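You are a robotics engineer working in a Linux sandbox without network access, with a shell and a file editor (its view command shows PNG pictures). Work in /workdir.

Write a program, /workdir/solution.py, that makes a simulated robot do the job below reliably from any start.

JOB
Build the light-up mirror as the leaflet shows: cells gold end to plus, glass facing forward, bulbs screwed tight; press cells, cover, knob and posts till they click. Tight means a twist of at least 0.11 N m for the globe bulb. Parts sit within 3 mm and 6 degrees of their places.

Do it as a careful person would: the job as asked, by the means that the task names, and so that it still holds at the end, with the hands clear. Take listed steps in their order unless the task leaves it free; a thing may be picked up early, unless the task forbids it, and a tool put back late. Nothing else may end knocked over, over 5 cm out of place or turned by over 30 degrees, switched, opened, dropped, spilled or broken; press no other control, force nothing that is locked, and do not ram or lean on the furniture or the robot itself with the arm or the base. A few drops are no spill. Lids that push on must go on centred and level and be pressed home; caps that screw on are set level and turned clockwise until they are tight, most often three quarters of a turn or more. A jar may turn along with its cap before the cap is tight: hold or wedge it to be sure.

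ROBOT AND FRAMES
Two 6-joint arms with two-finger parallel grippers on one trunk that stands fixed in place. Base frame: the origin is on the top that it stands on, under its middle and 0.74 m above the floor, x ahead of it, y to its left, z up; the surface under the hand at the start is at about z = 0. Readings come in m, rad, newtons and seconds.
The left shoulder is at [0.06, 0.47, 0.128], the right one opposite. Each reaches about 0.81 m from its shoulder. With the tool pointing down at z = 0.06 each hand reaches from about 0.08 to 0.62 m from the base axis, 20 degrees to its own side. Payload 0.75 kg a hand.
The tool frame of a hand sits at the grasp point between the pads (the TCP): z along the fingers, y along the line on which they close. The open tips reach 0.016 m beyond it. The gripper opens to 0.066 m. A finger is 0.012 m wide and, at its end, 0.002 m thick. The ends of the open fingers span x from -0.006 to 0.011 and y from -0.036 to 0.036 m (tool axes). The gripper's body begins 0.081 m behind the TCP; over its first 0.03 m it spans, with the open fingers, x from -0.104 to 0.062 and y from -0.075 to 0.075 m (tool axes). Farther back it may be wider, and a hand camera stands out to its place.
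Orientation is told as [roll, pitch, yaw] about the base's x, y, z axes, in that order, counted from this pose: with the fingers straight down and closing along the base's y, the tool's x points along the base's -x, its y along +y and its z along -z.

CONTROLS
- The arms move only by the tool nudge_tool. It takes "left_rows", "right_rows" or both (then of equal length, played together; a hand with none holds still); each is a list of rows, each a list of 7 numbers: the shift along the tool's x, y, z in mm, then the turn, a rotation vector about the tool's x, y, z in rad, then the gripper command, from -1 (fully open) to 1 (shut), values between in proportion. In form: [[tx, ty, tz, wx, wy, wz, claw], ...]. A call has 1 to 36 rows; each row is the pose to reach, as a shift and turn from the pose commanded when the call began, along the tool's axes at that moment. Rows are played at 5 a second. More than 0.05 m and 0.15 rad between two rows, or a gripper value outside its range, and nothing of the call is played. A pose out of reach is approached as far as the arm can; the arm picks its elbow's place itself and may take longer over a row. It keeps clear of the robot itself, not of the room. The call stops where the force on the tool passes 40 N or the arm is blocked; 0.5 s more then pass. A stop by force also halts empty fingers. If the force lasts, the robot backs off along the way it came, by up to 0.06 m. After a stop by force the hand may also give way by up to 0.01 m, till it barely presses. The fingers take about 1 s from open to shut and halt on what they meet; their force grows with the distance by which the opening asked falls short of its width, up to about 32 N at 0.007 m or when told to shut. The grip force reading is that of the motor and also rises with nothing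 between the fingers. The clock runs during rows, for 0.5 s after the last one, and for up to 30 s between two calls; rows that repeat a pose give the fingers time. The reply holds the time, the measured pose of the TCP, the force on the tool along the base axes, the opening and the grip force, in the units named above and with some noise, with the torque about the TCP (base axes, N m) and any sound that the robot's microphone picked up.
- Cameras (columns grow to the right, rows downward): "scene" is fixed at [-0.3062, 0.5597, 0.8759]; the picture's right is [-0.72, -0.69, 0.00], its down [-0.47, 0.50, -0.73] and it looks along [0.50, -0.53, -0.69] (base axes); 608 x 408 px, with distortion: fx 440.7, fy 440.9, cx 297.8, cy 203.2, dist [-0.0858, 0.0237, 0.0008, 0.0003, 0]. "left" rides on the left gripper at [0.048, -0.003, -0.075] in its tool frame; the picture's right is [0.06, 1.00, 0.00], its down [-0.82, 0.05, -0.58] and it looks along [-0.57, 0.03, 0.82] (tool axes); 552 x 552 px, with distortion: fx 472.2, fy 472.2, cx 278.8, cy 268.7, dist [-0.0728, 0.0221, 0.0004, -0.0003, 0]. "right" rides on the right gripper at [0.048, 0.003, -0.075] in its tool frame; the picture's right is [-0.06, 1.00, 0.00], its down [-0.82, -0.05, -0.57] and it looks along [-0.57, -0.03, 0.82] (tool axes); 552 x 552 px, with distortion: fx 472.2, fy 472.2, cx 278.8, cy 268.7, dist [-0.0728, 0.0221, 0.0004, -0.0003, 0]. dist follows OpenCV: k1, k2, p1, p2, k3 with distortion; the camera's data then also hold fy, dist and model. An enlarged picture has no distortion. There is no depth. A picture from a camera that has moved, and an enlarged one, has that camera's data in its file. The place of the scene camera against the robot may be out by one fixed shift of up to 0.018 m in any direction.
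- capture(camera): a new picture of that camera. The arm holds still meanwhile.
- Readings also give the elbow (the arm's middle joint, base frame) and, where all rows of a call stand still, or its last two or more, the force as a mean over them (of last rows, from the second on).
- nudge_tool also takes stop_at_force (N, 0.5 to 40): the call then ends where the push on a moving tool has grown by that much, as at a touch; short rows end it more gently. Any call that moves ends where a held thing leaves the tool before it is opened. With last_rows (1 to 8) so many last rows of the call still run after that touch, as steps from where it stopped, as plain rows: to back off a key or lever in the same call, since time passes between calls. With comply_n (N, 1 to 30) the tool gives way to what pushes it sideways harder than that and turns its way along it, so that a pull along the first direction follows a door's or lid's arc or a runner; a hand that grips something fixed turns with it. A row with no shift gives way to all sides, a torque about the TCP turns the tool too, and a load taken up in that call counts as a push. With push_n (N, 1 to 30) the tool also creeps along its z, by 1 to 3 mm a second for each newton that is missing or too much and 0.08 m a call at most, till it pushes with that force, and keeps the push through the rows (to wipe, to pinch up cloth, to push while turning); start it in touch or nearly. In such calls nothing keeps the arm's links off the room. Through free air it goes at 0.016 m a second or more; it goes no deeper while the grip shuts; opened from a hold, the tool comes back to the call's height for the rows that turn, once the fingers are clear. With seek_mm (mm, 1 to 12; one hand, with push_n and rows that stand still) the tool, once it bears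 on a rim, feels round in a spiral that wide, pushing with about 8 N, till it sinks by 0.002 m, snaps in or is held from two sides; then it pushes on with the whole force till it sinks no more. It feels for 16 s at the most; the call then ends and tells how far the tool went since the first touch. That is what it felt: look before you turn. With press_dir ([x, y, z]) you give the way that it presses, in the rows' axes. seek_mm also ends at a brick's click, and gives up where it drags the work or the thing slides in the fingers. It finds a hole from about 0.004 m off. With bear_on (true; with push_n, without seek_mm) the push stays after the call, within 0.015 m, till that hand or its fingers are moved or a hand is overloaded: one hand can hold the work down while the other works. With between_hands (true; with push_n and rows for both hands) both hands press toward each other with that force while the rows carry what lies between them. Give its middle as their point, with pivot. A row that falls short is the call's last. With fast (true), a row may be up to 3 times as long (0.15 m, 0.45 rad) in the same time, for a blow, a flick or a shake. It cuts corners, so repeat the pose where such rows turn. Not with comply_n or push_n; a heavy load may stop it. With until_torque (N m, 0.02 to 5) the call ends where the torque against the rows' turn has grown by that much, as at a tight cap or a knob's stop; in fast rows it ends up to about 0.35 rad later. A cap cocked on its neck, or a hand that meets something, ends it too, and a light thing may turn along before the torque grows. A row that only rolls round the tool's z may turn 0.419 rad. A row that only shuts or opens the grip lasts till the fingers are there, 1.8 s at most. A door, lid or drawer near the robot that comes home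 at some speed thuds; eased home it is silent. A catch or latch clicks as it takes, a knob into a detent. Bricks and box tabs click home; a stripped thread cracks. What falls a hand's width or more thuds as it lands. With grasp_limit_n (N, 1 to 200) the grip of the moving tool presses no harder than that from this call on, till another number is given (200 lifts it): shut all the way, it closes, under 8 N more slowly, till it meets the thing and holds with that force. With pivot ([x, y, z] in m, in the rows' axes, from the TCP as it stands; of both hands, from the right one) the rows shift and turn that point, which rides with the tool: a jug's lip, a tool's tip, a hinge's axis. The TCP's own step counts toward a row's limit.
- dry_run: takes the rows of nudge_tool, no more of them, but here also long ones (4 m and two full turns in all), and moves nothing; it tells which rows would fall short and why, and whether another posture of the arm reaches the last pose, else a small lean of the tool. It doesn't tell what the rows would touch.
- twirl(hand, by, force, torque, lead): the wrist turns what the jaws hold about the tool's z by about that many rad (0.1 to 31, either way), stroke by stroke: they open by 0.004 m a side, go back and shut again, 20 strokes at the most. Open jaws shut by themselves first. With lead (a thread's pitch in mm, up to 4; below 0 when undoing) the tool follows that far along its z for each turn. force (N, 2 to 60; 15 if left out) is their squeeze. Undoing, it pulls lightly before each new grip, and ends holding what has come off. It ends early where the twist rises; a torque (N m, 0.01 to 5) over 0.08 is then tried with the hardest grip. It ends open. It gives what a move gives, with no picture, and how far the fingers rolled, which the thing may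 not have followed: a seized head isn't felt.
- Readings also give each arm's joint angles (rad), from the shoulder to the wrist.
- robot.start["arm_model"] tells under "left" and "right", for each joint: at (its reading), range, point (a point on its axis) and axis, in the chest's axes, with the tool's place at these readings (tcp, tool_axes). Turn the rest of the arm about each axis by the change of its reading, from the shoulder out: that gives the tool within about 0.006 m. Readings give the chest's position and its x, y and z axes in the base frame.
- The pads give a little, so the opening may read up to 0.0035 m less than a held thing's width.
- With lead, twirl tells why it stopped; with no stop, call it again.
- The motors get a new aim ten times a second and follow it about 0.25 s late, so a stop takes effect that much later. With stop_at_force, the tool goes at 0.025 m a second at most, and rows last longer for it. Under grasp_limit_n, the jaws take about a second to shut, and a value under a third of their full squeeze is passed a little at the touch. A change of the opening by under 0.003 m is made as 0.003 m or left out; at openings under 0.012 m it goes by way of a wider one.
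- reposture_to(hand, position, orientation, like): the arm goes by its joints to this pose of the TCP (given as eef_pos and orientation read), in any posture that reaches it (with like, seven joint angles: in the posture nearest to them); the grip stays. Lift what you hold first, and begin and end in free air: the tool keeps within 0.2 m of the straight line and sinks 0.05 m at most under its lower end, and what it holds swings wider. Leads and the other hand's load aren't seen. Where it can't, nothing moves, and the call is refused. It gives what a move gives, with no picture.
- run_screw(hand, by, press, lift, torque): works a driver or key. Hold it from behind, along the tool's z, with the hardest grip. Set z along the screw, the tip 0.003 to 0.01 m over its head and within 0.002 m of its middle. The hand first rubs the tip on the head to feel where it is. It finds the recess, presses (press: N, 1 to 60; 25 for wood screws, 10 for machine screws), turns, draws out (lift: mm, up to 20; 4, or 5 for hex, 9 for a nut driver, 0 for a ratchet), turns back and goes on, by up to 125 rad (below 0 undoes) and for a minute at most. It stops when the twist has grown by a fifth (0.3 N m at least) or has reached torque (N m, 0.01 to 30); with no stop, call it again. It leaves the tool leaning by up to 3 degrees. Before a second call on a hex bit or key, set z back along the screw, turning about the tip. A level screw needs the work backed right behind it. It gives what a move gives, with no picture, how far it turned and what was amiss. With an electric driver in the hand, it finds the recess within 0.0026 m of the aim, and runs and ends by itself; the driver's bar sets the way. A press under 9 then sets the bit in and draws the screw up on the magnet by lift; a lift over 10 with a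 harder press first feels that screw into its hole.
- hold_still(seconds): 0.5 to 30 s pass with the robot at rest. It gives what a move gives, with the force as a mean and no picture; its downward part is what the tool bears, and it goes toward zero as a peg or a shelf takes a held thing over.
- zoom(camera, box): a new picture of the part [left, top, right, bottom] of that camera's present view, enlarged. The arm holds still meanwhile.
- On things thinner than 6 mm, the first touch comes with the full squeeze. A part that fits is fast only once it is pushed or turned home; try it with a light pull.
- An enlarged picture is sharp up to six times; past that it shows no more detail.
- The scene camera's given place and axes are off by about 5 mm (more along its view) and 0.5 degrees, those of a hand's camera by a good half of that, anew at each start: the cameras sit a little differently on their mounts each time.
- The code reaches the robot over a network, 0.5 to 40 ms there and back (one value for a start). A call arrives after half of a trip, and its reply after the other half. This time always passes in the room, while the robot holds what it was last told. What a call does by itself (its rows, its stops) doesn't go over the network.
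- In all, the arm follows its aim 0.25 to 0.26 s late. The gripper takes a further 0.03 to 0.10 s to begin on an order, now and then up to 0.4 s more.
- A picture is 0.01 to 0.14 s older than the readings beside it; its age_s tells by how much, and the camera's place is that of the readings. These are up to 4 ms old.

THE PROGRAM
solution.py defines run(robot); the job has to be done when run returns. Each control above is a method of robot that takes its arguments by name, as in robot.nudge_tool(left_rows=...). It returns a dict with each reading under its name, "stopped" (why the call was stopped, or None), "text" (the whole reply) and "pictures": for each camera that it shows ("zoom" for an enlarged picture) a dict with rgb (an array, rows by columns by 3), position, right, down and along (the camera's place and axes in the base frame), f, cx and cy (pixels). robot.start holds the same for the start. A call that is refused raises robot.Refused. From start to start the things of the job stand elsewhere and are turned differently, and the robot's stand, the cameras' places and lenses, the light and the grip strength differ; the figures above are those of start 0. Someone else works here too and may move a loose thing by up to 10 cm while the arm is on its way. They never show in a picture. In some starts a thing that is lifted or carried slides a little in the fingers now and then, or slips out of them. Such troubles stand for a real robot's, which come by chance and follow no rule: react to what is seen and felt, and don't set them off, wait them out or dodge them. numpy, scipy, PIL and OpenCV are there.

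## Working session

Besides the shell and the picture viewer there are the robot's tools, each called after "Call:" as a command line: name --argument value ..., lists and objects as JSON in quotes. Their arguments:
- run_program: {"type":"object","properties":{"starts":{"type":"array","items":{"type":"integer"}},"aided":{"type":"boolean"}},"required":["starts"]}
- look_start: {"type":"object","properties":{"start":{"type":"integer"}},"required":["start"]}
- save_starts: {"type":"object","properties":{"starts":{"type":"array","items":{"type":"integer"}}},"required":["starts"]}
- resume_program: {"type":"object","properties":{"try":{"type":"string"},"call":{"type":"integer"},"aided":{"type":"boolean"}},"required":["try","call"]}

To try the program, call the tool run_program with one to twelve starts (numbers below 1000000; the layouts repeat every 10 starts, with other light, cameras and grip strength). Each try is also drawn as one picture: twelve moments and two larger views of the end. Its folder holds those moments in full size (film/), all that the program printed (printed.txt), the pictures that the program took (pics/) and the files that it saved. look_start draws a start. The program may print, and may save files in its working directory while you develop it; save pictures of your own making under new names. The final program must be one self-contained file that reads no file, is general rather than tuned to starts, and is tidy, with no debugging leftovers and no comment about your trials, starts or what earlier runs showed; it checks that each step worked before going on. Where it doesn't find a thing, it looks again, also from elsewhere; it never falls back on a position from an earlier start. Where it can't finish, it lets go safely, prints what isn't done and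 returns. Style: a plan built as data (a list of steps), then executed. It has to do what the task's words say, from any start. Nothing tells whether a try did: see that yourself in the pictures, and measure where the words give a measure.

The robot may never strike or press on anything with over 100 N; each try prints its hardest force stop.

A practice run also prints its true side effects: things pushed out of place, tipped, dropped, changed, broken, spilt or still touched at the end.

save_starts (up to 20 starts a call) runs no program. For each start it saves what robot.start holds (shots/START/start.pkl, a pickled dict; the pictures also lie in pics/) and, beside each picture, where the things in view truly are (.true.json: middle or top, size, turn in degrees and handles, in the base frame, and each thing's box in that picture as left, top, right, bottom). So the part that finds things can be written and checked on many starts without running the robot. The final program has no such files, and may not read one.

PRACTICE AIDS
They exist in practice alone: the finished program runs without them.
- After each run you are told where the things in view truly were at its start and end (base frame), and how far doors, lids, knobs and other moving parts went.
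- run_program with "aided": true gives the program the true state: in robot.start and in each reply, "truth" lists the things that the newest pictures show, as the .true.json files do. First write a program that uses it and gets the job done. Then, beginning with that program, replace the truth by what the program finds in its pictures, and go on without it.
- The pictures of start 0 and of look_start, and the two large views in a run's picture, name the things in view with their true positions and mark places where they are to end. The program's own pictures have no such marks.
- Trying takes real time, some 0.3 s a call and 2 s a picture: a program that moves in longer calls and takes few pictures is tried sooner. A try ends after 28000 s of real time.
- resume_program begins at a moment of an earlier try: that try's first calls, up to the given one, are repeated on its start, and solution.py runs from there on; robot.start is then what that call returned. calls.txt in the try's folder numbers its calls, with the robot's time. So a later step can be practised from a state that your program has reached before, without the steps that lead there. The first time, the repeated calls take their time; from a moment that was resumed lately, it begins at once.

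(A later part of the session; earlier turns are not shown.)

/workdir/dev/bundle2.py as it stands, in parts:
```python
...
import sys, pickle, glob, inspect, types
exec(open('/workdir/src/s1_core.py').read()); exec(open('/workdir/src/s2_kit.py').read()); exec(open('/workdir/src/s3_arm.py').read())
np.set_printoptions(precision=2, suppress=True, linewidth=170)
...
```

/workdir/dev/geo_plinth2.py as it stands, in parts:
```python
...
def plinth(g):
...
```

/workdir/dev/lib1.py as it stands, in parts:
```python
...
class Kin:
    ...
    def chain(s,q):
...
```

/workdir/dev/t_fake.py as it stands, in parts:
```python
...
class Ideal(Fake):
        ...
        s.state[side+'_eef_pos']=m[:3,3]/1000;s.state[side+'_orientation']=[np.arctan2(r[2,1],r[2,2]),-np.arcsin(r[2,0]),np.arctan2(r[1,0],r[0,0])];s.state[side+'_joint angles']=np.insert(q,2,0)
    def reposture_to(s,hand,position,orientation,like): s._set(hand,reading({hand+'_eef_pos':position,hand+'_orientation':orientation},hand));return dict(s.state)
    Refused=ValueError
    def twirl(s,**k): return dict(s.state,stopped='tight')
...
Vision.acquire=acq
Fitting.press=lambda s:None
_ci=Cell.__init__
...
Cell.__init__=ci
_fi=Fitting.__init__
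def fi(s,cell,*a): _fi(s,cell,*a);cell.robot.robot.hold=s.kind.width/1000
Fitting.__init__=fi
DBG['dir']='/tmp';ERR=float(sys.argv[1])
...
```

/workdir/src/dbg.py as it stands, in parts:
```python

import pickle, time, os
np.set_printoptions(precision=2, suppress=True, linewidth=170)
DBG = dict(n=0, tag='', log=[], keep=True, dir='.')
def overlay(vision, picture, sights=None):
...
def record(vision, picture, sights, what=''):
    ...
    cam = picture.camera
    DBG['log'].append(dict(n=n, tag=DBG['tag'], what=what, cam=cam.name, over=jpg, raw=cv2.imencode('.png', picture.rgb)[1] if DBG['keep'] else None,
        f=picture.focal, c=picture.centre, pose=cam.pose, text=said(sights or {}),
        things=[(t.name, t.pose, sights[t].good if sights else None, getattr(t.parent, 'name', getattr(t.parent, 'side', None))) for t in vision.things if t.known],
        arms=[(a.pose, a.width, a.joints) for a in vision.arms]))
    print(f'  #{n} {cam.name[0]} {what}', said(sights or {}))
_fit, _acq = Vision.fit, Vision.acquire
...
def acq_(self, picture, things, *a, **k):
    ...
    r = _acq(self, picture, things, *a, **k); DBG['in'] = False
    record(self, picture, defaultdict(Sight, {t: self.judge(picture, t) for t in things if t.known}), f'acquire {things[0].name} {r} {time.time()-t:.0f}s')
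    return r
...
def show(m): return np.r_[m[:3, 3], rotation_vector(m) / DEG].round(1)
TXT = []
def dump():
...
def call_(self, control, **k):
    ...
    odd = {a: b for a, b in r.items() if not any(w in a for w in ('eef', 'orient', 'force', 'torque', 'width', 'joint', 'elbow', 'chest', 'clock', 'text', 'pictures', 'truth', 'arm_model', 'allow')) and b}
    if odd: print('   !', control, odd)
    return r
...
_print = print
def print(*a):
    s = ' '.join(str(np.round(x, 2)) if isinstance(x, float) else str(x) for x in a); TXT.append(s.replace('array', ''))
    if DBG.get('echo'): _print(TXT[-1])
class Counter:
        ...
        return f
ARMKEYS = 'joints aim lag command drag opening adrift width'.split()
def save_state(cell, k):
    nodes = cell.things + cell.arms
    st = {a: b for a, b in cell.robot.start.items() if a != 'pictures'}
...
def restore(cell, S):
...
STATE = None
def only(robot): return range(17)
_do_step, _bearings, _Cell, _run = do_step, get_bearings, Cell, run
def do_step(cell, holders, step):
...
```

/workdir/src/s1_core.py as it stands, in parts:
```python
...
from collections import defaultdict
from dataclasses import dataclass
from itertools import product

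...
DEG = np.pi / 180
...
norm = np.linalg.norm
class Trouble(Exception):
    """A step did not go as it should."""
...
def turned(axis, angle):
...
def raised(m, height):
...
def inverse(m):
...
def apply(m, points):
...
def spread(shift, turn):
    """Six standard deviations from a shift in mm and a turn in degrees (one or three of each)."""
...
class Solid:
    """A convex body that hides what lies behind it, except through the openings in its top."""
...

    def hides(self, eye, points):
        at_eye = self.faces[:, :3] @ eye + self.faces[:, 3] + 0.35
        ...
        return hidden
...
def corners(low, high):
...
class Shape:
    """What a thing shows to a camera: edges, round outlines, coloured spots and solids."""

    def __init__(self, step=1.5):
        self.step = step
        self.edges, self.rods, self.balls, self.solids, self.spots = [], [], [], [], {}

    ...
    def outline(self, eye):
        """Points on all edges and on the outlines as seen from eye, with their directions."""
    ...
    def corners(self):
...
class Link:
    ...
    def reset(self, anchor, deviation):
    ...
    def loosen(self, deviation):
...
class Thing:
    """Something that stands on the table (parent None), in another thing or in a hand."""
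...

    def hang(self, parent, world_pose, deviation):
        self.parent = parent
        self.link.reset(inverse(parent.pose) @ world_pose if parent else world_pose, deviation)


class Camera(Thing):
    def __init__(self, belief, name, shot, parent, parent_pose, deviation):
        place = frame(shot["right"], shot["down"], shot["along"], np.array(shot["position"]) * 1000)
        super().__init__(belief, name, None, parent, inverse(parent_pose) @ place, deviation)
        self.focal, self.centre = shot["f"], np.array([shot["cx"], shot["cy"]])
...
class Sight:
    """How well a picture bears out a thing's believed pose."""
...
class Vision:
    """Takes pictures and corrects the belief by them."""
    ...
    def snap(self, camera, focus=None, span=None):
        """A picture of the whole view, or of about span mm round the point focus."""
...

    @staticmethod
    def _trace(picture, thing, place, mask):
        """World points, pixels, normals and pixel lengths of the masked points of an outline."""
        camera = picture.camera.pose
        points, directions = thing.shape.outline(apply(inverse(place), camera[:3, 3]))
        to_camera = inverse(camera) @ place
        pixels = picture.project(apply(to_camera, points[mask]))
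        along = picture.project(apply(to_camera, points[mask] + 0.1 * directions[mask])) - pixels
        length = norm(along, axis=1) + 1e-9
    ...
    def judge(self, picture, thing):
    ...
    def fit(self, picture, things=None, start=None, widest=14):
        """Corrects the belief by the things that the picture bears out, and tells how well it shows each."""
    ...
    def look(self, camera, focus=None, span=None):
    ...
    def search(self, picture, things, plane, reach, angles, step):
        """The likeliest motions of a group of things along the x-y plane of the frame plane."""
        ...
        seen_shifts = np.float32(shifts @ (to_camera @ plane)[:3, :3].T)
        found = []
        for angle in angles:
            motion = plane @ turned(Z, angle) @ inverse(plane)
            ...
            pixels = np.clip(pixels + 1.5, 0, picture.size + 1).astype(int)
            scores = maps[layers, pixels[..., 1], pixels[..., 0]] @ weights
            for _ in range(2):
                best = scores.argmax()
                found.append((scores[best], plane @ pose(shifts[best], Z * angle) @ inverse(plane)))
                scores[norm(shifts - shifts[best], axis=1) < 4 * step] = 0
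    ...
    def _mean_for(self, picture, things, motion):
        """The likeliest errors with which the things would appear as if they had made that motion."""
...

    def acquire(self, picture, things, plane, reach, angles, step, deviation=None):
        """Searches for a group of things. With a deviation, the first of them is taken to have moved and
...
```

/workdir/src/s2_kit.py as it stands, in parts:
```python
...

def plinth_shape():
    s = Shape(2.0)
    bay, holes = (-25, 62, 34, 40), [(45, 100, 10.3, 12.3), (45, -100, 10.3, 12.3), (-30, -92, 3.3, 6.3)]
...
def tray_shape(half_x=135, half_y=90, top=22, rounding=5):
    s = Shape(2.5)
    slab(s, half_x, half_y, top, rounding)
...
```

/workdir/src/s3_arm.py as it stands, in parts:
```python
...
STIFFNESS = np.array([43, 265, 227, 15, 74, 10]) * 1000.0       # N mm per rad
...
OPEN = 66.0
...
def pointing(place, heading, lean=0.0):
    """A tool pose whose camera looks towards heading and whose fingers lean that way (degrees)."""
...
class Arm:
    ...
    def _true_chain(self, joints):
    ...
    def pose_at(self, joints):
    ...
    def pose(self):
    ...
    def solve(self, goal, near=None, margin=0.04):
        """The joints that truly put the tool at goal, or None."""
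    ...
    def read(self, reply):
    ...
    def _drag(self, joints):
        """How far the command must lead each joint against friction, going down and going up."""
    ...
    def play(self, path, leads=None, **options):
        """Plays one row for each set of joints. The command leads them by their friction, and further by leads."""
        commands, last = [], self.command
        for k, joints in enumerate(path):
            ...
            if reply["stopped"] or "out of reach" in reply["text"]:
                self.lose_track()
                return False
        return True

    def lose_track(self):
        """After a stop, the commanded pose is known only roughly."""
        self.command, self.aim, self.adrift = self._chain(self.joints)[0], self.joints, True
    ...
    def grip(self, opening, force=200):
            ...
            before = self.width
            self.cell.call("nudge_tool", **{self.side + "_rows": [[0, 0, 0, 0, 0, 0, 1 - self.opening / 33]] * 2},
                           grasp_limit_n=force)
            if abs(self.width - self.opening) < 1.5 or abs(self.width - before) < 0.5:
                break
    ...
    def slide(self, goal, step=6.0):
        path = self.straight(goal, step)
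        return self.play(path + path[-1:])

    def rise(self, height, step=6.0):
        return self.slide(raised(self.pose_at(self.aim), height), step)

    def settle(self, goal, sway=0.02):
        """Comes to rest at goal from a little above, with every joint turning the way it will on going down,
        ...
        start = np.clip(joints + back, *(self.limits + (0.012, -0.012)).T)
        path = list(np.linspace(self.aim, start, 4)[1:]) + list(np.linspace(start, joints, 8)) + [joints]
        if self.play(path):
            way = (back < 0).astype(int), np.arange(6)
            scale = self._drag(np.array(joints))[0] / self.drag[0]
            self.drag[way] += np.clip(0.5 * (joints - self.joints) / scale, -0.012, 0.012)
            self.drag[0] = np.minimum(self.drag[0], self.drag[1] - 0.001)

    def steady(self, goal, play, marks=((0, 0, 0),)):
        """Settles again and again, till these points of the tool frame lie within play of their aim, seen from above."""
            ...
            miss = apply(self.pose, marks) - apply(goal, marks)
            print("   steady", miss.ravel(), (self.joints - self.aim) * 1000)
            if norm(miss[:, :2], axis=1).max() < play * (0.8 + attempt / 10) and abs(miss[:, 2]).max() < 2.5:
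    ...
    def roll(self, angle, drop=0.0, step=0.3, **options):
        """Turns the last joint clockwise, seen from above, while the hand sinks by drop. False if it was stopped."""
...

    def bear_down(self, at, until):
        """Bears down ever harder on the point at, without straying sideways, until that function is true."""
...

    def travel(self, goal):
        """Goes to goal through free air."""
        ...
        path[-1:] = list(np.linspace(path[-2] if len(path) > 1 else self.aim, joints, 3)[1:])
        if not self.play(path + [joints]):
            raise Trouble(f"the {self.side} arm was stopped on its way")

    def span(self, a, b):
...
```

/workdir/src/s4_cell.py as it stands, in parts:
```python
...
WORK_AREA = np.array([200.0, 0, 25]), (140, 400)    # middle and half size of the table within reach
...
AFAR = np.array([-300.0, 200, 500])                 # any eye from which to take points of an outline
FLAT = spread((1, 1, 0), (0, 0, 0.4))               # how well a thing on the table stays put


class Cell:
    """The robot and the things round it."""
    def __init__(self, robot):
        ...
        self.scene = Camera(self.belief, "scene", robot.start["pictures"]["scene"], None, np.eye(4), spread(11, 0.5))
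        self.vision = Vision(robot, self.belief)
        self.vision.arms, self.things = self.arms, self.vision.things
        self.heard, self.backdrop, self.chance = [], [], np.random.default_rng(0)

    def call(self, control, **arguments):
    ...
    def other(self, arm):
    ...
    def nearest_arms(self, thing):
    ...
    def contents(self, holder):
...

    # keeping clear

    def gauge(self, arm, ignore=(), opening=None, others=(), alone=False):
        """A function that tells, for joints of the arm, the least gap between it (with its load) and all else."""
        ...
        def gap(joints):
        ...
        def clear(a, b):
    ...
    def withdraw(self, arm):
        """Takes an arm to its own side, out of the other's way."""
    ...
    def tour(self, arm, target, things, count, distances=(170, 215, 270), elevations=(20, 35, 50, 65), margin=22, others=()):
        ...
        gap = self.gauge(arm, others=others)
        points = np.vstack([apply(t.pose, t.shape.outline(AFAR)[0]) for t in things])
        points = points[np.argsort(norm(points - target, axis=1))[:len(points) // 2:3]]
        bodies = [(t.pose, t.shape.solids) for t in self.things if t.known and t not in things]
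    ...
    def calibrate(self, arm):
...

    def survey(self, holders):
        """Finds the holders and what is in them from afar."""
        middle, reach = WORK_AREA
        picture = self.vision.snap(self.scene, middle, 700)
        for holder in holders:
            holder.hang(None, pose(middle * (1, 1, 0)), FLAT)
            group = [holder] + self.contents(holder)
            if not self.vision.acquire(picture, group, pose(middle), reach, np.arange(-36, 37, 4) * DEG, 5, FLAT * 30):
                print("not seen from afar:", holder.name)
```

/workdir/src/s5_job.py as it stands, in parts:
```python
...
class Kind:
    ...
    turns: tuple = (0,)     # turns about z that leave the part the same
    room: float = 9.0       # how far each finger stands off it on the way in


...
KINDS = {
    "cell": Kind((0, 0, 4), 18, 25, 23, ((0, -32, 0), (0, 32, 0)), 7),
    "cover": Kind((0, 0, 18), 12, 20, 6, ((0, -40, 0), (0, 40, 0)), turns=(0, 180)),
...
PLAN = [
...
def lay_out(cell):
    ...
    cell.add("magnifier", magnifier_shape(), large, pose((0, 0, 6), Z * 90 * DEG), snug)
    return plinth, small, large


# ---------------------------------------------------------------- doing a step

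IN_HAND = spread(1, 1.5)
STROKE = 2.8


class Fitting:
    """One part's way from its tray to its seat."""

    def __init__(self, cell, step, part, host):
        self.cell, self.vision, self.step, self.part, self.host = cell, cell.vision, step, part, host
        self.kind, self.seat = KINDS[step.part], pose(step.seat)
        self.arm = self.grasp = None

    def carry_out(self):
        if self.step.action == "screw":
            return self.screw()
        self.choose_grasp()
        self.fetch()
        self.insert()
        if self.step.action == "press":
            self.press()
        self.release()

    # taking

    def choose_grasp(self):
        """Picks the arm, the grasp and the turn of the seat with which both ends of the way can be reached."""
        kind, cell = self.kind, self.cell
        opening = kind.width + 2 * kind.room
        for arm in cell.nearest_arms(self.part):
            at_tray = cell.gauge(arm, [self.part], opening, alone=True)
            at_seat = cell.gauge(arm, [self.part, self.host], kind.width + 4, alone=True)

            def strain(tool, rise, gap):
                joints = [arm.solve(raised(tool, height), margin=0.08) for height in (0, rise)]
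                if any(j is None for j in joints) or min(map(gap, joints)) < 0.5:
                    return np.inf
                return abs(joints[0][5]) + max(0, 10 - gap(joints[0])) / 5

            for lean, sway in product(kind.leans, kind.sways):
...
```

```bash
cd /workdir && cp -r src /workdir/src_v1 && python - <<'E'
p='src/s1_core.py'; s=open(p).read()
s=s.replace('''    def hang(self, parent, world_pose, deviation):
        self.parent = parent
        self.link.reset(inverse(parent.pose) @ world_pose if parent else world_pose, deviation)
''','''    def hang(self, parent, world_pose, deviation):
        self.parent = parent
        self.link.reset(inverse(parent.pose) @ world_pose if parent else world_pose, deviation)

    def sliding(self, shift, turn):
        """Deviations, in its own axes, for a slide by shift and a turn by turn (degrees) on a level top."""
        up = self.pose[2, :3]
        return spread(shift * np.sqrt((1 - up ** 2).clip(0)), turn * abs(up))
''')
s=s.replace('''            scores = maps[layers, pixels[..., 1], pixels[..., 0]] @ weights
''','''            scores = maps[layers, pixels[..., 1], pixels[..., 0]] @ weights
            for twin in twins:
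                scores[norm(apply(inverse(plane), [apply(motion, middle), twin]).T @ (1, -1) + shifts, axis=1) < 14] = 0
''')
s=s.replace('''        found = []
        for angle in angles:''','''        twins = [t.middle for t in self.things if t.name == things[0].name and t.known and t is not things[0]]
        found, middle = [], things[0].middle
        for angle in angles:''')
a=s.index('    def acquire(')
s=s[:a]+'''    def remember(self, thing):
        """A function that brings back what is believed now, with the present place of thing."""
        mean, cov, anchor, parent = self.belief.mean.copy(), self.belief.cov.copy(), thing.link.anchor, thing.parent

        def bring_back():
            self.belief.mean, self.belief.cov, thing.link.anchor, thing.parent = mean.copy(), cov.copy(), anchor, parent
        return bring_back

    def acquire(self, picture, things, plane, reach, angles, step, deviation=None, bar=0.0):
        """Searches for a group of things and tells the quality of the match, or 0 if none is above bar.
        With a deviation, the first of them is taken to have moved and its link is set anew;
        without, the miss is put down to the errors of arm and camera."""
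        first, place, was_known = things[0], things[0].pose, [t.known for t in things]
        for thing in things:
            thing.known = True
        undo, results = self.remember(first), []
        tried = [apply(place, first.shape.corners())] if bar else []
        for motion in self.search(picture, things, plane, reach, angles, step):
            marks = apply(motion @ place, first.shape.corners())
            if len(tried) == 4 or any(abs(marks - other).max() < 1.5 * step for other in tried):
                continue
            tried.append(marks)
            if deviation is None:
                sights = self.fit(picture, things, self._mean_for(picture, things, motion), widest=7)
            else:
                first.hang(first.parent, motion @ place, deviation)
                sights = self.fit(picture, things, widest=7)
            if sights[first].good:
                quality = np.average([sights[t].quality for t in things], weights=[sights[t].length for t in things])
                results += [(quality, self.remember(first))] if quality > bar else []
            undo()
        if not results:
            for thing, known in zip(things, was_known):
                thing.known = known
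        quality, adopt = max(results, key=lambda result: result[0], default=(0, undo))
        adopt()
        return quality

    def follow(self, picture, thing, plane, deviation):
        """Fits the picture, also trying whether thing has slid a little along plane. Tells how well it shows each thing."""
        sights = self.fit(picture)
        bar = sights[thing].quality + 0.05 if sights[thing].good else 0
        if sights[thing].length > 40 and bar < 0.95:
            if self.acquire(picture, [thing], plane, 20, np.arange(-24, 25, 3) * DEG, 2, deviation, bar):
                sights[thing] = self.judge(picture, thing)
        return sights
'''
open(p,'w').write(s)

p='src/s3_arm.py'; s=open(p).read()
s=s.replace('''        """Plays one row for each set of joints. The command leads them by their friction, and further by leads."""''',
'''        """Plays one row for each set of joints. The command leads them by their friction, and further by leads.
        False if the torque that was asked for ended it."""''')
s=s.replace('''                self.lose_track()
                return False
        return True
''','''                self.lose_track()
                if "until_torque" in options and "torque" in reply["stopped"]:
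                    return False
                raise Trouble(f"the {self.side} arm was stopped")
        return True
''').replace('''"torque" in reply["stopped"]:''','''"torque" in str(reply["stopped"]):''')
s=s.replace('''            self.cell.call("nudge_tool", **{self.side + "_rows": [[0, 0, 0, 0, 0, 0, 1 - self.opening / 33]] * 2},
                           grasp_limit_n=force)
''','''            rows = [[0, 0, 0, 0, 0, 0, 1 - self.opening / 33]] * 2
            if self.cell.call("nudge_tool", **{self.side + "_rows": rows}, grasp_limit_n=force)["stopped"]:
                self.lose_track()
''')
s=s.replace('''        return self.play(path + path[-1:])

    def rise(self, height, step=6.0):
        return self.slide(''','''        self.play(path + path[-1:])

    def rise(self, height, step=6.0):
        self.slide(''')
s=s.replace('''        path = list(np.linspace(self.aim, start, 4)[1:]) + list(np.linspace(start, joints, 8)) + [joints]
        if self.play(path):
            way = (back < 0).astype(int), np.arange(6)
            scale = self._drag(np.array(joints))[0] / self.drag[0]
            self.drag[way] += np.clip(0.5 * (joints - self.joints) / scale, -0.012, 0.012)
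            self.drag[0] = np.minimum(self.drag[0], self.drag[1] - 0.001)
''','''        self.play([*np.linspace(self.aim, start, 4)[1:], *np.linspace(start, joints, 8), joints])
        way, scale = ((back < 0).astype(int), np.arange(6)), self._drag(joints)[0] / self.drag[0]
        self.drag[way] += np.clip(0.5 * (joints - self.joints) / scale, -0.012, 0.012)
        self.drag[0] = np.minimum(self.drag[0], self.drag[1] - 0.001)
''')
s=s.replace('print("   steady"','note("   steady"')
a=s.index('    def bear_down('); b=s.index('    def travel(')
s=s[:a]+'''    def bearing(self):
        """About how hard the hand bears down, in N, from how far it is held above its aim."""
        m, pivots, axes = self._true_chain(self.joints)
        give = (np.cross(axes, m[:3, 3] - pivots)[:, 2] ** 2 / STIFFNESS).sum()
        return (m[2, 3] - self.pose_at(self.aim)[2, 3]) / max(give, 0.6)

    def _level(self):
        """Takes the height that the hand has for its aim."""
        place = self.pose_at(self.aim)
        joints = self.solve(raised(place, self.pose[2, 3] - place[2, 3]), self.aim, 0.0)
        self.aim = self.aim if joints is None else joints

    def ease(self):
        """Ceases to bear down."""
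        self._level()
        self.play([self.aim] * 2)

    def bear_down(self, at, until):
        """Bears down ever harder on the point at, without straying sideways, until that function is true."""
        trim, lead = np.zeros((2, 6))
        for force in range(6, 49, 3):
            self._level()
            if until():
                break
            _, pivots, axes = self._true_chain(self.aim)
            trim += 0.5 * (self.aim - self.joints)
            before, lead = lead, trim - force * np.cross(axes, at - pivots)[:, 2] / STIFFNESS
            self.play([self.aim] * 4, [(before + lead) / 2] + [lead] * 3)
            note("press", force, self.pose[:3, 3] - self.pose_at(self.aim)[:3, 3], self.cell.heard)
        self.play([self.aim] * 3, [lead / 2, 0, 0])

'''+s[b:]
s=s.replace('''        if not self.play(path + [joints]):
            raise Trouble(f"the {self.side} arm was stopped on its way")
''','''        self.play(path + [joints])
''')
open(p,'w').write(s)

p='src/s4_cell.py'; s=open(p).read()
s=s.replace('''    # keeping clear
''','''    def family(self, thing):
        """A thing with all that rests in it."""
        return [thing] + [member for part in self.contents(thing) for member in self.family(part)]

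    # keeping clear
''')
a=s.index('    def survey(')
s=s[:a]+'''    def survey(self, holders):
        """Finds the holders and what is in them from afar, or else by going over the table with a hand's camera."""
        middle, reach = WORK_AREA
        for camera in chain([self.scene], self.sweep(middle + Y * 250), self.sweep(middle - Y * 250), self.sweep(middle)):
            picture = self.vision.snap(camera, *((middle, 700) if camera is self.scene else ()))
            for holder in holders:
                if not holder.known:
                    holder.hang(None, pose(middle * (1, 1, 0)), FLAT)
                    self.vision.acquire(picture, self.family(holder), pose(middle), reach, HOLDER_TURNS, 5, FLAT * 30)
            if all(holder.known for holder in holders):
                return
        raise Trouble("the kit is not to be seen")

    def sweep(self, target, things=(), count=2, arm=None):
        """Takes a hand that holds nothing to places high above target, and yields its camera at each."""
        free = [arm] if arm else [arm for arm in self.arms if not self.contents(arm)]
        arm = min(free, key=lambda arm: norm(arm.pivots[0] - target))
        for _ in self.tour(arm, target, things, count, (340, 390, 290), (50, 65, 80), 40):
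            yield arm.camera

    def check_holder(self, holder, picture, sights):
        """Searches for a holder that the picture should show and does not. Tells whether it is found to have moved."""
        bar = sights[holder].quality + 0.1 if sights[holder].good else 0
        if sights[holder].length < 150 or bar > 0.75:
            return False
        return self.vision.acquire(picture, self.family(holder), holder.pose, 120, HOLDER_TURNS, 5, FLAT * 30, bar) > 0

    def check_part(self, part, rests, picture, bar):
        """Searches for a part on the table and on the holders near it, in each of the ways in which it may rest."""
        middle, points = part.middle, part.shape.corners()
        own_middle, undo, results = apply(inverse(part.pose), middle), self.vision.remember(part), []
        angles = np.linspace(0, 2 * np.pi, max(16, int(norm(points - own_middle, axis=1).max() * 0.9)), endpoint=False)
        for rest, holder in product(rests, [None] + self.holders):
            top = 0 if holder is None else holder.shape.corners()[:, 2].max()
            if holder is not None and holder.shape.solids[0].gap(apply(inverse(holder.pose), middle * (1, 1, 0))) > 120:
                continue
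            lying = pose(turn=np.array(rest) * DEG)
            lying[:3, 3] = (middle - apply(lying, own_middle)) * (1, 1, 0) + Z * (top - apply(lying, points)[:, 2].min())
            part.hang(holder, lying, FLAT)
            deviation = part.sliding(4, 5) + spread(0.7, 1.5)
            quality = self.vision.acquire(picture, [part], pose(part.middle), 125, angles, 4, deviation)
            if quality > bar and self.holder_under(part.middle) is holder:
                results.append((quality, self.vision.remember(part)))
            undo()
        quality, adopt = max(results, key=lambda result: result[0], default=(0, undo))
        adopt()
        return quality > 0

    def holder_under(self, point):
        return next((h for h in self.holders if h.shape.solids[0].gap(apply(inverse(h.pose), point * (1, 1, 0))) < 1), None)

    def find(self, thing, rests=()):
        """Makes sure of a thing's place by looking from several sides, and searches for it if it is not there."""
        for camera in chain(self.sweep(thing.middle, [thing], 4), [self.scene]):
            picture = self.vision.snap(camera, *((thing.middle, 350) if camera is self.scene else ()))
            sights = self.vision.fit(picture)
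            if any([self.check_holder(holder, picture, sights) for holder in self.holders]):
                sights = self.vision.fit(picture)
            sight = sights[thing]
            if sight.good and (sight.quality > 0.6 or not rests):
                return
            if self.check_part(thing, rests, picture, max(0.5, sight.quality + 0.15)) or sight.good:
                return
        raise Trouble(f"the {thing.name} is not to be seen")
'''
s=s.replace('''        self.heard, self.backdrop, self.chance = [], [], np.random.default_rng(0)''','''        self.holders, self.heard, self.backdrop, self.chance = [], [], [], np.random.default_rng(0)''')
s=s.replace('''        points = np.vstack([apply(t.pose, t.shape.outline(AFAR)[0]) for t in things])
        points = points[np.argsort(norm(points - target, axis=1))[:len(points) // 2:3]]''','''        points = np.vstack([target] + [apply(t.pose, t.shape.outline(AFAR)[0]) for t in things])
        points = points[np.argsort(norm(points - target, axis=1))[:len(points) // 2 + 1:3]]''')
s=s.replace('''def survey(self, holders):''','''def survey(self):''').replace('''            for holder in holders:
                if not holder.known''','''            for holder in self.holders:
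                if not holder.known''').replace('for holder in holders):','for holder in self.holders):')
s=s.replace('''def sweep(self, target, things=(), count=2, arm=None):''','''def sweep(self, target, things=(), count=2):''').replace('''        free = [arm] if arm else [arm for arm in self.arms if not self.contents(arm)]
        arm = min(free, key=lambda arm: norm(arm.pivots[0] - target))
''','''        arm = min((arm for arm in self.arms if not self.contents(arm)), key=lambda arm: norm(arm.pivots[0] - target))
        if not self.contents(self.other(arm)):
            self.withdraw(self.other(arm))
''')
s=s.replace('''# how well a thing on the table stays put
''','''# how well a thing on the table stays put
HOLDER_TURNS = np.arange(-36, 37, 4) * DEG
''')
open(p,'w').write(s)
p='src/s1_core.py'; s=open(p).read()
s=s.replace('from itertools import product','from itertools import chain, product')
s=s.replace('''    def hides(self, eye, points):''','''    def gap(self, point):
        return (self.faces[:, :3] @ point + self.faces[:, 3]).max()

    def hides(self, eye, points):''')
open(p,'w').write(s)
E
python - <<'E'
p='/workdir/src/s5_job.py'; s=open(p).read()
head=s[:s.index('# ---------------------------------------------------------------- doing a step')]
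head=head.replace('''    room: float = 9.0       # how far each finger stands off it on the way in
''','''    room: tuple = (9, 7)    # how far each finger stands off it in the tray and at the seat
    rests: tuple = ((0, 0, 0),)     # the ways in which it may lie, as turns in degrees
''')
head=head.replace('((0, -32, 0), (0, 32, 0)), 7),','((0, -32, 0), (0, 32, 0)), 7, room=(9, 2)),').replace('room=5)','room=(5, 5))')
head=head.replace('''    return plinth, small, large
''','''    cell.holders = [plinth, small, large]
''')
body='''# ---------------------------------------------------------------- doing a step

IN_HAND = spread(1, 1.5)
STROKE = 2.8
TRIES = 7


class Fitting:
    """One part's way to its seat."""

    def __init__(self, cell, action, part, host, seat):
        self.cell, self.vision, self.action, self.part, self.host, self.seat = cell, cell.vision, action, part, host, seat
        self.kind = KINDS[part.name]
        self.depth, self.turns = self.kind.depth, self.kind.turns
        self.arm = self.grasp = self.home = None
        self.finished, self.troubles = False, 0

    @property
    def done(self):
        return self.finished and self.part.parent is self.host

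    @property
    def held(self):
        return self.part.parent in self.cell.arms

    def attempt(self):
        """Goes on from where the part is now."""
        try:
            if self.troubles:
                self.recover()
            if self.action == "screw" and self.part.parent is self.host:
                self.screw()
            elif self.action != "screw":
                self.bring()
        except (Trouble, self.cell.robot.Refused) as trouble:
            note(traceback.format_exc())
            print(f"{self.part.name}: {trouble}")
            self.troubles += 1
            if self.troubles == TRIES:
                raise Trouble(f"the {self.part.name} cannot be fitted") from trouble

    def bring(self):
        if self.held and self.arm.solve(self.above_seat(0)) is None:
            self.put_back()
        if not self.held:
            self.choose_grasp()
            self.fetch()
        self.insert()
        if self.action == "press":
            self.press()
        self.release()

    def recover(self):
        """Frees the hand after a trouble, and finds out where the part and its host are."""
        cell, arm, part = self.cell, self.arm, self.part
        if self.held:
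            arm.grip(0)
            if arm.width > self.kind.width - 6:
                self.lift()
                cell.find(cell.holders[0])
                return
            part.hang(None, part.pose, IN_HAND)
        if arm is not None and norm(arm.pose[:3, 3] - part.middle) < 120:
            arm.grip(max(arm.width, self.kind.width) + 2 * self.kind.room[1])
            arm.rise(30)
            arm.grip(OPEN)
        cell.find(part, self.kind.rests)

    def put_back(self):
        """Puts the part back where it came from."""
        back = Fitting(self.cell, "set", self.part, *self.home)
        back.arm, back.grasp, back.depth = self.arm, self.grasp, self.kind.lift - 15
        back.insert()
        back.release()

    # taking

    def choose_grasp(self):
        """Picks the arm, the grasp and the turn of the seat with which both ends of the way can be reached."""
        kind, cell = self.kind, self.cell
        for arm in cell.nearest_arms(self.part):
            at_tray = cell.gauge(arm, [self.part], kind.width + 2 * kind.room[0], alone=True)
            at_seat = cell.gauge(arm, [self.part, self.host], kind.width + 4, alone=True)

            def strain(tool, rise, gap):
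                joints = [arm.solve(raised(tool, height), margin=0.08) for height in (0, rise)]
                if any(j is None for j in joints) or min(map(gap, joints)) < 0.5:
                    return np.inf
                return abs(joints[0][5]) + max(0, 10 - gap(joints[0])) / 5

            for lean, sway in product(kind.leans, kind.sways):
                offers = []
                for heading in kind.headings:
                    grasp = pose(kind.hold, X * sway * DEG) @ pointing((0, 0, 0), heading, lean) @ pose((-2.5, 0, -8))
                    fetch = strain(self.part.pose @ grasp, kind.lift + 10, at_tray)
                    for turn in self.turns if fetch < np.inf else ():
                        seat = self.seat @ turned(Z, turn * DEG)
                        offers.append((fetch + strain(self.host.pose @ seat @ grasp, self.depth + 30, at_seat), grasp, seat))
                cost, grasp, seat = min(offers, key=lambda offer: offer[0], default=(np.inf, None, None))
                if cost < np.inf:
                    self.arm, self.grasp, self.seat = arm, grasp, seat
                    note("grasp", arm.side, f"{lean}/{sway}", show(grasp), show(seat))
                    return
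        raise Trouble("no grasp is within reach")

    def close_in(self):
        """Brings the open fingers round the part."""
        kind, part, arm = self.kind, self.part, self.arm

        def above(height):
            return raised(part.pose @ self.grasp, height)
        top = apply(part.pose, part.shape.corners())[:, 2].max() - apply(part.pose, kind.hold)[2] + 14
        self.cell.withdraw(self.cell.other(arm))
        arm.grip(OPEN)
        arm.travel(above(top + 25))
        part.link.loosen(part.sliding(1, 0.4))
        slid = part.sliding(2, 2) + spread(0.3, 0.3)
        if not self.vision.follow(self.vision.snap(arm.camera), part, pose(part.middle), slid)[part].good:
            raise Trouble("it is not where it was")
        arm.grip(kind.width + 2 * kind.room[0])
        for _ in range(3):
            arm.steady(above(top), 1.0)
            if not self.vision.look(arm.camera, part.middle, 150)[part].good:
                raise Trouble("it is not where it was")
            note("fetch miss", arm.pose[:3, 3] - above(top)[:3, 3])
            if norm((arm.pose - above(top))[:2, 3]) < 1.3:
                break
        arm.rise(above(0)[2, 3] - arm.pose[2, 3], 4)
        note("at grasp", arm.pose[:3, 3] - above(0)[:3, 3])
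        if arm.pose[2, 3] > above(0)[2, 3] + 2:
            arm.rise(above(0)[2, 3] - arm.pose[2, 3], 2)
        if norm((arm.pose - above(0))[:3, 3]) > 4.5:
            raise Trouble("the fingers did not get round it")

    def take(self, force=200):
        self.arm.grip(0, force)
        if abs(self.arm.width - self.kind.width + 1.5) > 3.5:
            raise Trouble("the fingers missed it")

    def fetch(self):
        part = self.part
        self.close_in()
        self.take()
        if part.parent in self.cell.holders:
            part.parent.link.loosen(FLAT / 2)
        if self.home is None:
            self.home = part.parent, inverse(part.parent.pose) @ part.pose
        part.hang(self.arm, part.pose, spread(1.5, 2))
        self.lift()
        self.check_hold(self.arm.camera)

    def lift(self):
        """Lifts the part clear of its seat, or of whatever else it stands in."""
        in_seat = norm(self.misses()[:, :2], axis=1).max() < 12
        self.arm.rise(max(self.depth + 10 - self.height(), 1) if in_seat else self.kind.lift)

    def check_hold(self, camera, focus=None, span=None):
        """Looks how the part sits between the pads now."""
        part, arm = self.part, self.arm
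        if arm.width < self.kind.width - 6:
            raise Trouble("it slipped out of the fingers")
        part.link.loosen(IN_HAND if camera is arm.camera else IN_HAND / 3)
        between_pads = arm.pose @ pose((2.5, 0, 8), X * 90 * DEG)
        sights = self.vision.follow(self.vision.snap(camera, focus, span), part, between_pads, 1.5 * IN_HAND)
        note("held", arm.width, show(inverse(part.pose) @ arm.pose @ inverse(self.grasp)))
        return sights

    # putting in

    def above_seat(self, height):
        """The tool pose that holds the part that high above its seat."""
        return raised(self.host.pose @ self.seat, height) @ inverse(self.part.pose) @ self.arm.pose

    def misses(self):
        """How far each of the part's marks is from where it belongs."""
        return apply(inverse(self.host.pose @ self.seat) @ self.part.pose, self.kind.marks) - self.kind.marks

    def height(self):
        return self.misses()[:, 2].max()

    def watch(self, height):
        """Lets the free hand's camera see the part's marks, at about that height, against the host."""
        camera, place = self.cell.other(self.arm).camera, raised(self.host.pose @ self.seat, height + 6)
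        length = norm(self.kind.marks[0])
        views = [(place[:3, 3], 90 + length)] if length < 50 else [(mark, 90) for mark in apply(place, self.kind.marks)]
        return [self.vision.look(camera, *view) for view in views]

    def oversee(self):
        """Makes sure, with the free hand's camera, of the part in the hand and of its host."""
        camera, place = self.cell.other(self.arm).camera, apply(self.host.pose @ self.seat, Z * (self.depth + 10))
        sights = self.check_hold(camera, place, 220 + norm(self.kind.marks[0]))
        if sights[self.host].length > 150 and not sights[self.host].good:
            raise Trouble(f"the {self.host.name} is not where it was")

    def viewpoints(self):
        """Takes the free hand from one place to the next from which it sees the seat."""
        target = apply(self.host.pose @ self.seat, Z * (self.depth + 10))
        others = [self.arm.solve(self.above_seat(height)) for height in (0, self.depth + 30)]
        others = [joints for joints in others if joints is not None]
        for _ in self.cell.tour(self.cell.other(self.arm), target, [self.part], 6, others=others):
            self.oversee()
            self.watch(self.height())
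            yield

    def insert(self):
        """Tries, from ever other views and in the end also a little off the aim, till the part goes down into its seat."""
        kind, arm = self.kind, self.arm
        arm.travel(self.above_seat(self.depth + 25))
        self.check_hold(arm.camera)
        viewpoints = self.viewpoints()
        next(viewpoints, None)
        arm.settle(self.above_seat(self.depth + 10))
        self.cell.heard.clear()
        for attempt in range(12):
            if attempt % 3 == 0:
                next(viewpoints, None)
            probe = 0.25 * max(0, attempt - 4) * np.array([np.cos(2.4 * attempt), np.sin(2.4 * attempt), 0])
            for _ in range(3):
                marks = apply(inverse(arm.pose) @ self.part.pose, kind.marks)
                arm.steady(pose(probe) @ self.above_seat(self.depth + 3), kind.play, marks)
                self.part.link.loosen(IN_HAND / 5)
                self.watch(self.depth)
                note("hover", self.misses().ravel())
                if norm((self.misses() - probe)[:, :2], axis=1).max() < kind.play + 0.3:
                    break
            self.descend()
            if self.clicked():
                return
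            self.oversee()
            note("lowered", self.misses().ravel())
            if self.height() < kind.shy:
                return
            self.lift()
        raise Trouble("it would not go in")

    def descend(self):
        """Lowers the part bit by bit, till it is at its seat or something holds it up."""
        while self.height() > 0.8 and not self.clicked():
            inside = self.height() < self.depth - 8
            if self.arm.bearing() > (11 if inside else 7):
                break
            self.arm.rise(-min(self.height() + 1, 14 if inside and self.arm.bearing() < 4 else 6), 3.5)
            note("  down", self.misses().ravel(), self.arm.bearing(), self.cell.heard)
        self.arm.ease()

    def clicked(self):
        return self.action == "press" and any(word in sound for sound in self.cell.heard for word in ("snap", "click"))

    def press(self):
        self.arm.bear_down(self.part.pose[:3, 3], self.clicked)
        if not self.clicked():
            raise Trouble("it did not click")

    def let_go(self, place, deviation):
        """Opens the fingers, draws them off the part and looks at it."""
        part, arm = self.part, self.arm
        part.hang(self.host, place, deviation)
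        self.cell.holders[0].link.loosen(FLAT / 3)
        arm.grip(self.kind.width + 2 * self.kind.room[1])
        arm.rise(part.shape.corners()[:, 2].max() - self.kind.hold[2] + 24)
        arm.grip(OPEN)
        return self.vision.look(arm.camera)

    def release(self):
        self.finished = self.clicked()
        sights = [self.let_go(raised(self.part.pose, -self.misses()[:, 2].mean()), spread(1, 1)), *self.watch(0)]
        note("left", show(inverse(self.host.pose @ self.seat) @ self.part.pose))
        self.finished = self.finished or any(sight[self.part].good for sight in sights) and abs(self.misses()).max() < 4
        if not self.finished:
            raise Trouble("it did not stay in its seat")

    # screwing

    def screw(self):
        """Turns the part, stroke by stroke and following it down, till it takes a twist of TWIST."""
        part = self.part
        self.arm = arm = self.cell.nearest_arms(part)[0]
        outward = np.arctan2(*(part.pose[:3, 3] - arm.pivots[0])[1::-1]) / DEG
        self.grasp = inverse(part.pose) @ pointing(apply(part.pose, self.kind.hold) + Z * 4, outward)
        self.close_in()
        to_go = self.height() + 1
        part.link.loosen(spread((0, 0, 3), 0))
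        arm.roll(-STROKE / 2)
        for stroke in range(12):
            self.take(16)
            free = arm.roll(STROKE, np.clip(to_go - 1.3 * stroke, 0, 1.3), 0.1, until_torque=0.15)
            note(tell(self, "stroke"))
            if not free:
                break
            arm.grip(self.kind.width + 9)
            arm.roll(-STROKE)
        self.take()
        tight = not free and not arm.roll(0.4, 0, 0.02, until_torque=TWIST)
        note(tell(self, f"tight {tight}"))
        sight = self.let_go(raised(self.host.pose @ self.seat, 2), spread((0.5, 0.5, 3), 1))[part]
        note("screwed", show(inverse(self.host.pose @ self.seat) @ part.pose))
        self.finished = tight and sight.good and self.height() < 4
        if not self.finished:
            raise Trouble("it is not yet tight")


# ---------------------------------------------------------------- doing the job

def get_bearings(cell):
    """Finds the holders, and lets each hand learn its errors by seeing them from several sides."""
    plinth, *trays = cell.holders
    cell.survey()
    leaflet = [(x, y, z) for x, z in ((160, 0), (400, 0), (400, 275), (285, 275)) for y in (-220, 220)]
    cell.backdrop = [(plinth.pose, Solid(leaflet))]
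    for arm in cell.arms:
        cell.calibrate(arm)
    for arm in cell.arms:
        tray = min(trays, key=lambda t: norm(t.pose[:3, 3] - arm.pivots[0]))
        for holder, count, distances in ((plinth, 1, (330, 290)), (plinth, 3, (230, 280)), (tray, 2, (310, 360))):
            for _ in cell.tour(arm, apply(holder.pose, Z * 30), [holder], count, distances, (45, 60, 75), 45):
                picture = cell.vision.snap(arm.camera)
                if count == 1 or not cell.vision.fit(picture)[holder].good:
                    cell.vision.acquire(picture, cell.family(holder), holder.pose, 70, np.arange(-12, 13, 3) * DEG, 3)
        note(arm.side, arm.offsets.error / DEG, arm.base.error, arm.camera.link.error * (1, 1, 1, 57, 57, 57))
        cell.withdraw(arm)


def assign(cell):
    """Gives each step of the plan its part; a step that screws works on the part of the step before."""
    stock, fittings = list(cell.things), []
    for step in PLAN:
        part = fittings[-1].part if step.action == "screw" else stock.pop([t.name for t in stock].index(step.part))
        host = next(t for t in cell.things if t.name == step.host)
        fittings.append(Fitting(cell, step.action, part, host, pose(step.seat)))
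    return fittings


def work_through(fittings):
    """Always works on the first step that is not done."""
    while not all(fitting.done for fitting in fittings):
        next(fitting for fitting in fittings if not fitting.done).attempt()


def clear_hands(cell, fittings):
    """Puts back what is still held, and takes both hands away from the work."""
    moves = [fitting.put_back for fitting in fittings if fitting.held and fitting.home]
    for move in moves + [partial(cell.withdraw, arm) for arm in cell.arms]:
        try:
            move()
        except (Trouble, cell.robot.Refused) as trouble:
            print("on leaving:", trouble)


def run(robot):
    cell = Cell(robot)
    lay_out(cell)
    fittings = assign(cell)
    try:
        get_bearings(cell)
        work_through(fittings)
    except (Trouble, robot.Refused) as trouble:
        print("giving up:", trouble)
    clear_hands(cell, fittings)
    left = [f"{fitting.action} {fitting.part.name}" for fitting in fittings if not fitting.done]
    print("not done: " + ", ".join(left) if left else "the mirror is built")
'''
body=body.replace('STROKE = 2.8\n','STROKE = 2.8        # rad of one turn of the wrist\nTWIST = 0.25        # N m that a bulb must take; 0.11 are asked for\n')
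open(p,'w').write(head+body)
p='/workdir/src/s1_core.py'; s=open(p).read()
s=s.replace('from itertools import','from functools import partial\nfrom itertools import'); open(p,'w').write(s)

p='/workdir/src/dbg.py'; s=open(p).read()
s=s.replace('import pickle, time, os','import pickle, time, os, traceback')
s=s.replace("keep=True","keep=False")
s=s.replace("        arms=[(a.pose, a.width, a.joints) for a in vision.arms]))","        arms=[(a.pose, a.width, a.joints) for a in vision.arms], truth=DBG.get('last', {}).get('truth'), call=vision.robot.n))")
s=s.replace("raw=cv2.imencode('.png', picture.rgb)[1] if DBG['keep'] else None","raw=cv2.imencode('.png', picture.rgb)[1] if DBG['keep'] else cv2.imencode('.jpg', picture.rgb, [1, 93])[1]")
s=s.replace("{things[0].name} {r} {time","{things[0].name} {r:.2f} {time")
s=s.replace("    record(self, picture, defaultdict(Sight, {t: self.judge(picture, t) for t in things if t.known}), f'acq","    if r or not k.get('bar', a[5] if len(a) > 5 else 0): record(self, picture, defaultdict(Sight, {t: self.judge(picture, t) for t in things if t.known}), f'acq")
s=s.replace("""def print(*a):
    s = ' '.join(str(np.round(x, 2)) if isinstance(x, float) else str(x) for x in a); TXT.append(s.replace('array', ''))
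    if DBG.get('echo'): _print(TXT[-1])""","""def note(*a):
    s = ' '.join(str(np.round(x, 2)) if isinstance(x, float) else str(x) for x in a); TXT.append(s.replace('array', ''))
    if DBG.get('echo'): _print(TXT[-1])
def print(*a): note('PRINT', *a); _print(*a)""")
s=s.replace("    print(f'  #{n}","    note(f'  #{n}").replace("if odd: print('   !', control, odd)","if odd: note('   !', self.robot.n, control, {a: b for a, b in odd.items() if not a.startswith('stopped in')})")
s=s.replace("ARMKEYS = 'joints aim lag command","ARMKEYS = 'joints aim lag trend command")
a=s.index("_do_step, _bearings")
s=s[:a]+'''_attempt, _bearings, _assign, _run = Fitting.attempt, get_bearings, assign, run
def attempt_(self):
    cell, k = self.cell, DBG['fittings'].index(self)
    if not self.troubles: save_state(cell, k)
    DBG['tag'] = f"{k}{self.part.name}"; note('==', k, self.part.name, self.action, 'call', cell.robot.n, DBG.get('reply', {}).get('clock'))
    _attempt(self)
    if self.done: save_state(cell, k + 1)
    dump()
Fitting.attempt = attempt_
def assign(cell):
    DBG['fittings'] = fs = _assign(cell)
    for k, f in enumerate(fs): f.finished = bool(STATE and k < STATE['k'])
    return [f for k, f in enumerate(fs) if k in only(cell.robot) and not f.finished]
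def get_bearings(cell):
    DBG['cell'] = cell
    if STATE: restore(cell, STATE)
    else: _bearings(cell); note([show(h.pose) for h in cell.holders])
def run(robot):
    t = time.time(); start, n = robot.start, 0
    if STATE:
        start, n = dict(STATE['start']), STATE['call']
        start['pictures'] = {a: {**p, 'rgb': np.zeros(p['rgb'], np.uint8)} for a, p in start['pictures'].items()}
    try: _run(Counter(robot, start, n))
    except Exception as e: TXT.append(traceback.format_exc()); _print('EXC', DBG['tag'], repr(e))
    _print('real', int(time.time() - t), 'pics', DBG['n']); dump()
def tell(job, w):
    arm = job.arm; r = DBG['reply']
    return f"{w} j6 {arm.joints[5]:.2f} T {r[arm.side + '_wrist_torque'][2]} w {arm.width:.1f} {arm.pose[:3, 3] - (job.part.pose @ job.grasp)[:3, 3]}"
'''
open(p,'w').write(s)
E
cat > build.sh <<'E'
#!/bin/sh
# build.sh            -> final solution.py ; build.sh a.py b.py -> with dev files appended
cd /workdir
if [ $# -eq 0 ]; then cat src/s[0-9]_*.py | grep -v '^ *note(' > solution.py; else cat src/s[0-9]_*.py "$@" > solution.py; fi
E
cat dev/t_scene.py | head -30
```

```text
import sys,glob,json
exec(''.join(open(f).read() for f in sorted(glob.glob('src/s[0-9]_*.py'))+['src/dbg.py']))
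sys.path.insert(0,'dev');from mont import mont
def undist(p):
    K=np.array([[p['f'],0,p['cx']],[0,p['fy'],p['cy']],[0,0,1]]);K2=K.copy();K2[1,1]=p['f']
    m=cv2.initUndistortRectifyMap(K,np.array(p['dist'],float),None,K2,p['rgb'].shape[1::-1],cv2.CV_32FC1);return {**p,'rgb':cv2.remap(p['rgb'],*m,cv2.INTER_CUBIC)}
class Fake:
    def __init__(s,n): s.start=pickle.load(open(f'shots/{n}/start.pkl','rb'))
    def zoom(s,camera,box):
        p=undist(s.start['pictures'][camera]);l,t,r,b=box;k=p['rgb'].shape[1]/(r-l)
        rgb=cv2.resize(p['rgb'][t:b,l:r],None,fx=k,fy=k,interpolation=cv2.INTER_CUBIC)
        return {'pictures':{'zoom':dict(rgb=rgb,f=p['f']*k,cx=(p['cx']-l+.5)*k-.5,cy=(p['cy']-t+.5)*k-.5)}}
if __name__=='__main__':
  ims=[]
  for n in map(int,sys.argv[1:]):
    c=Cell(Fake(n));H=lay_out(c);c.survey(H);print(n,[show(h.pose)[[0,1,5]] for h in H])
    ims.append(cv2.imdecode(DBG['log'][-1]['over'],1))
  mont(ims,3,'m1.png',(608,408))
```

```bash
cd /workdir && python - <<'E'
def sub(p, *pairs):
    s=open(p).read()
    for a,b in pairs:
        assert a in s, (p,a)
        s=s.replace(a,b)
    open(p,'w').write(s)
open('dev/sub.py','w').write('''def sub(p, *pairs):
    p='/workdir/'+p; s=open(p).read()
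    for a,b in pairs:
        assert a in s, (p,a)
        s=s.replace(a,b)
    open(p,'w').write(s)
''')
sub('src/s1_core.py',('from dataclasses','from contextlib import suppress\nfrom dataclasses'),
('''    def __init__(self, step=1.5):
        self.step = step
''','''    def __init__(self, step=1.5, rests=((0, 0, 0),)):
        self.step, self.rests = step, rests     # rests: the ways in which it may lie, as turns in degrees
'''))
sub('src/s2_kit.py',("def plinth_shape():\n    s = Shape(2.0)","def plinth_shape():\n    s = Shape(2.0, ())"),("s = Shape(2.5)","s = Shape(2.5, ())"))
sub('src/s4_cell.py',
("def check_part(self, part, rests, picture, bar)","def check_part(self, part, picture, bar)"),
("product(rests, [None] + self.holders)","product(part.shape.rests, [self.table] + self.holders)"),
("""            top = 0 if holder is None else holder.shape.corners()[:, 2].max()
            if holder is not None and holder.shape.solids[0].gap(apply(inverse(holder.pose), middle * (1, 1, 0))) > 120:
                continue
""","""            if holder is not self.table and self.distance(holder, middle) > 120:
                continue
            top = 0 if holder is self.table else holder.shape.corners()[:, 2].max()
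"""),
("""    def holder_under(self, point):
        return next((h for h in self.holders if h.shape.solids[0].gap(apply(inverse(h.pose), point * (1, 1, 0))) < 1), None)
""","""    @staticmethod
    def distance(holder, point):
        \"\"\"How far a point is from being over a holder.\"\"\"
        return holder.shape.solids[0].gap(apply(inverse(holder.pose), point * (1, 1, 0)))

    def holder_under(self, point):
        return next((holder for holder in self.holders if self.distance(holder, point) < 1), self.table)
"""),
("def find(self, thing, rests=()):","def find(self, thing):"),("or not rests):","or not thing.shape.rests):"),("check_part(thing, rests, picture","check_part(thing, picture"),
("        self.vision = Vision(robot, self.belief)\n","        self.table = Thing(self.belief, \"table\", None)\n        self.vision = Vision(robot, self.belief)\n"))
sub('src/s5_job.py',
("    rests: tuple = ((0, 0, 0),)     # the ways in which it may lie, as turns in degrees\n",""),
("""        return self.finished and self.part.parent is self.host
""","""        return self.finished and self.part.parent is self.host and self.over_seat

    @property
    def over_seat(self):
        return norm(self.misses()[:, :2], axis=1).max() < 12
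"""),
("""        return self.part.parent in self.cell.arms
""","""        return self.arm is not None and self.part.parent is self.arm

    @property
    def gripped(self):
        return self.arm.width > max(1.2, self.kind.width / 2)
"""),
("""            if self.action == "screw" and self.part.parent is self.host:
                self.screw()
            elif self.action != "screw":
                self.bring()
""","""            if self.action != "screw":
                self.bring()
            elif self.over_seat:
                self.screw()
            else:
                raise Trouble("it is not in its socket")
"""),
("""            if arm.width > self.kind.width - 6:
                self.lift()
                cell.find(cell.holders[0])
                return
            part.hang(None, part.pose, IN_HAND)
        if arm is not None and norm(arm.pose[:3, 3] - part.middle) < 120:
            arm.grip(max(arm.width, self.kind.width) + 2 * self.kind.room[1])
            arm.rise(30)
            arm.grip(OPEN)
        cell.find(part, self.kind.rests)
""","""            if self.gripped:
                self.lift()
                cell.find(self.host)
                return
            part.hang(cell.table, part.pose, IN_HAND)
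        if arm is not None and norm(arm.pose[:3, 3] - part.middle) < 120:
            arm.grip(max(arm.width, self.kind.width + 2 * self.kind.room[1]))
            with suppress(NoWay):
                arm.rise(30)
            arm.grip(OPEN)
        cell.find(part)
"""),
("""        if self.home is None:
""","""        if not self.over_seat:
"""),
("""        in_seat = norm(self.misses()[:, :2], axis=1).max() < 12
        self.arm.rise(max(self.depth + 10 - self.height(), 1) if in_seat else self.kind.lift)
""","""        if self.over_seat:
            height = self.depth + 10 - self.height()
        else:
            holder, place = self.home
            height = self.kind.lift + (holder.pose @ place - self.part.pose)[2, 3]
        if height > 0:
            self.arm.rise(height)
"""),
("        if arm.width < self.kind.width - 6:\n","        if not self.gripped:\n"),
("        self.cell.holders[0].link.loosen(FLAT / 3)\n","        for thing in {self.host, self.cell.holders[0]} - {self.cell.table}:\n            thing.link.loosen(FLAT / 3)\n"),
("        back.arm, back.grasp, back.depth = self.arm, self.grasp, self.kind.lift - 15\n","        back.arm, back.grasp, back.home, back.depth = self.arm, self.grasp, self.home, self.kind.lift - 15\n"),
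("""        next(fitting for fitting in fittings if not fitting.done).attempt()
""","""        for fitting in fittings:
            fitting.finished = fitting.done
        next(fitting for fitting in fittings if not fitting.finished).attempt()
"""))
sub('src/dbg.py',("nodes = cell.things + cell.arms","nodes = cell.things + cell.arms + [cell.table]"))
sub('dev/t_scene.py',("H=lay_out(c);c.survey(H)","lay_out(c);H=c.holders;c.survey()"))
sub('dev/t_fake.py',("Fitting.press=lambda s:None","Fitting.press=lambda s:s.cell.heard.append('snap')\nVision.follow=lambda s,*a,**k:defaultdict(lambda:Sight(100,1,1))"),
("        return dict(s.state)\ndef only","        return dict(s.state,stopped='torque' if 'until_torque' in k else None)\ndef only"),
("""_fi=Fitting.__init__
def fi(s,cell,*a): _fi(s,cell,*a);cell.robot.robot.hold=s.kind.width/1000
Fitting.__init__=fi""","""_fi=Fitting.attempt
def fi(s): s.cell.robot.robot.hold=s.kind.width/1000;_fi(s)
Fitting.attempt=fi"""))
E
export OMP_NUM_THREADS=1 OPENBLAS_NUM_THREADS=1; time python dev/t_fake.py 1 0 2 2>&1 | tail -20
```

```text
the mirror is built
real 13 pics 0
0 858.3 ['right 0/0', 'right 0/0', 'right 0/0', 'right 0/0', 'left 20/0', 'left 0/0', 'left 18/0', 'left 0/0', 'right 28/0', 'right 10/0', 'right 0/0', 'right 0/0', 'left -15/0']
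the mirror is built
real 15 pics 0
2 855.5 ['right 0/0', 'right 0/0', 'right 0/0', 'right 0/0', 'left 20/0', 'left 0/0', 'left 18/0', 'left 0/0', 'right 28/0', 'right 10/0', 'right 0/0', 'right 0/0', 'left -15/0']
real	0m29.438s
user	0m28.455s
sys	0m0.754s
```

```bash
cd /workdir && sh build.sh src/dbg.py
```

```text
(no output)
```

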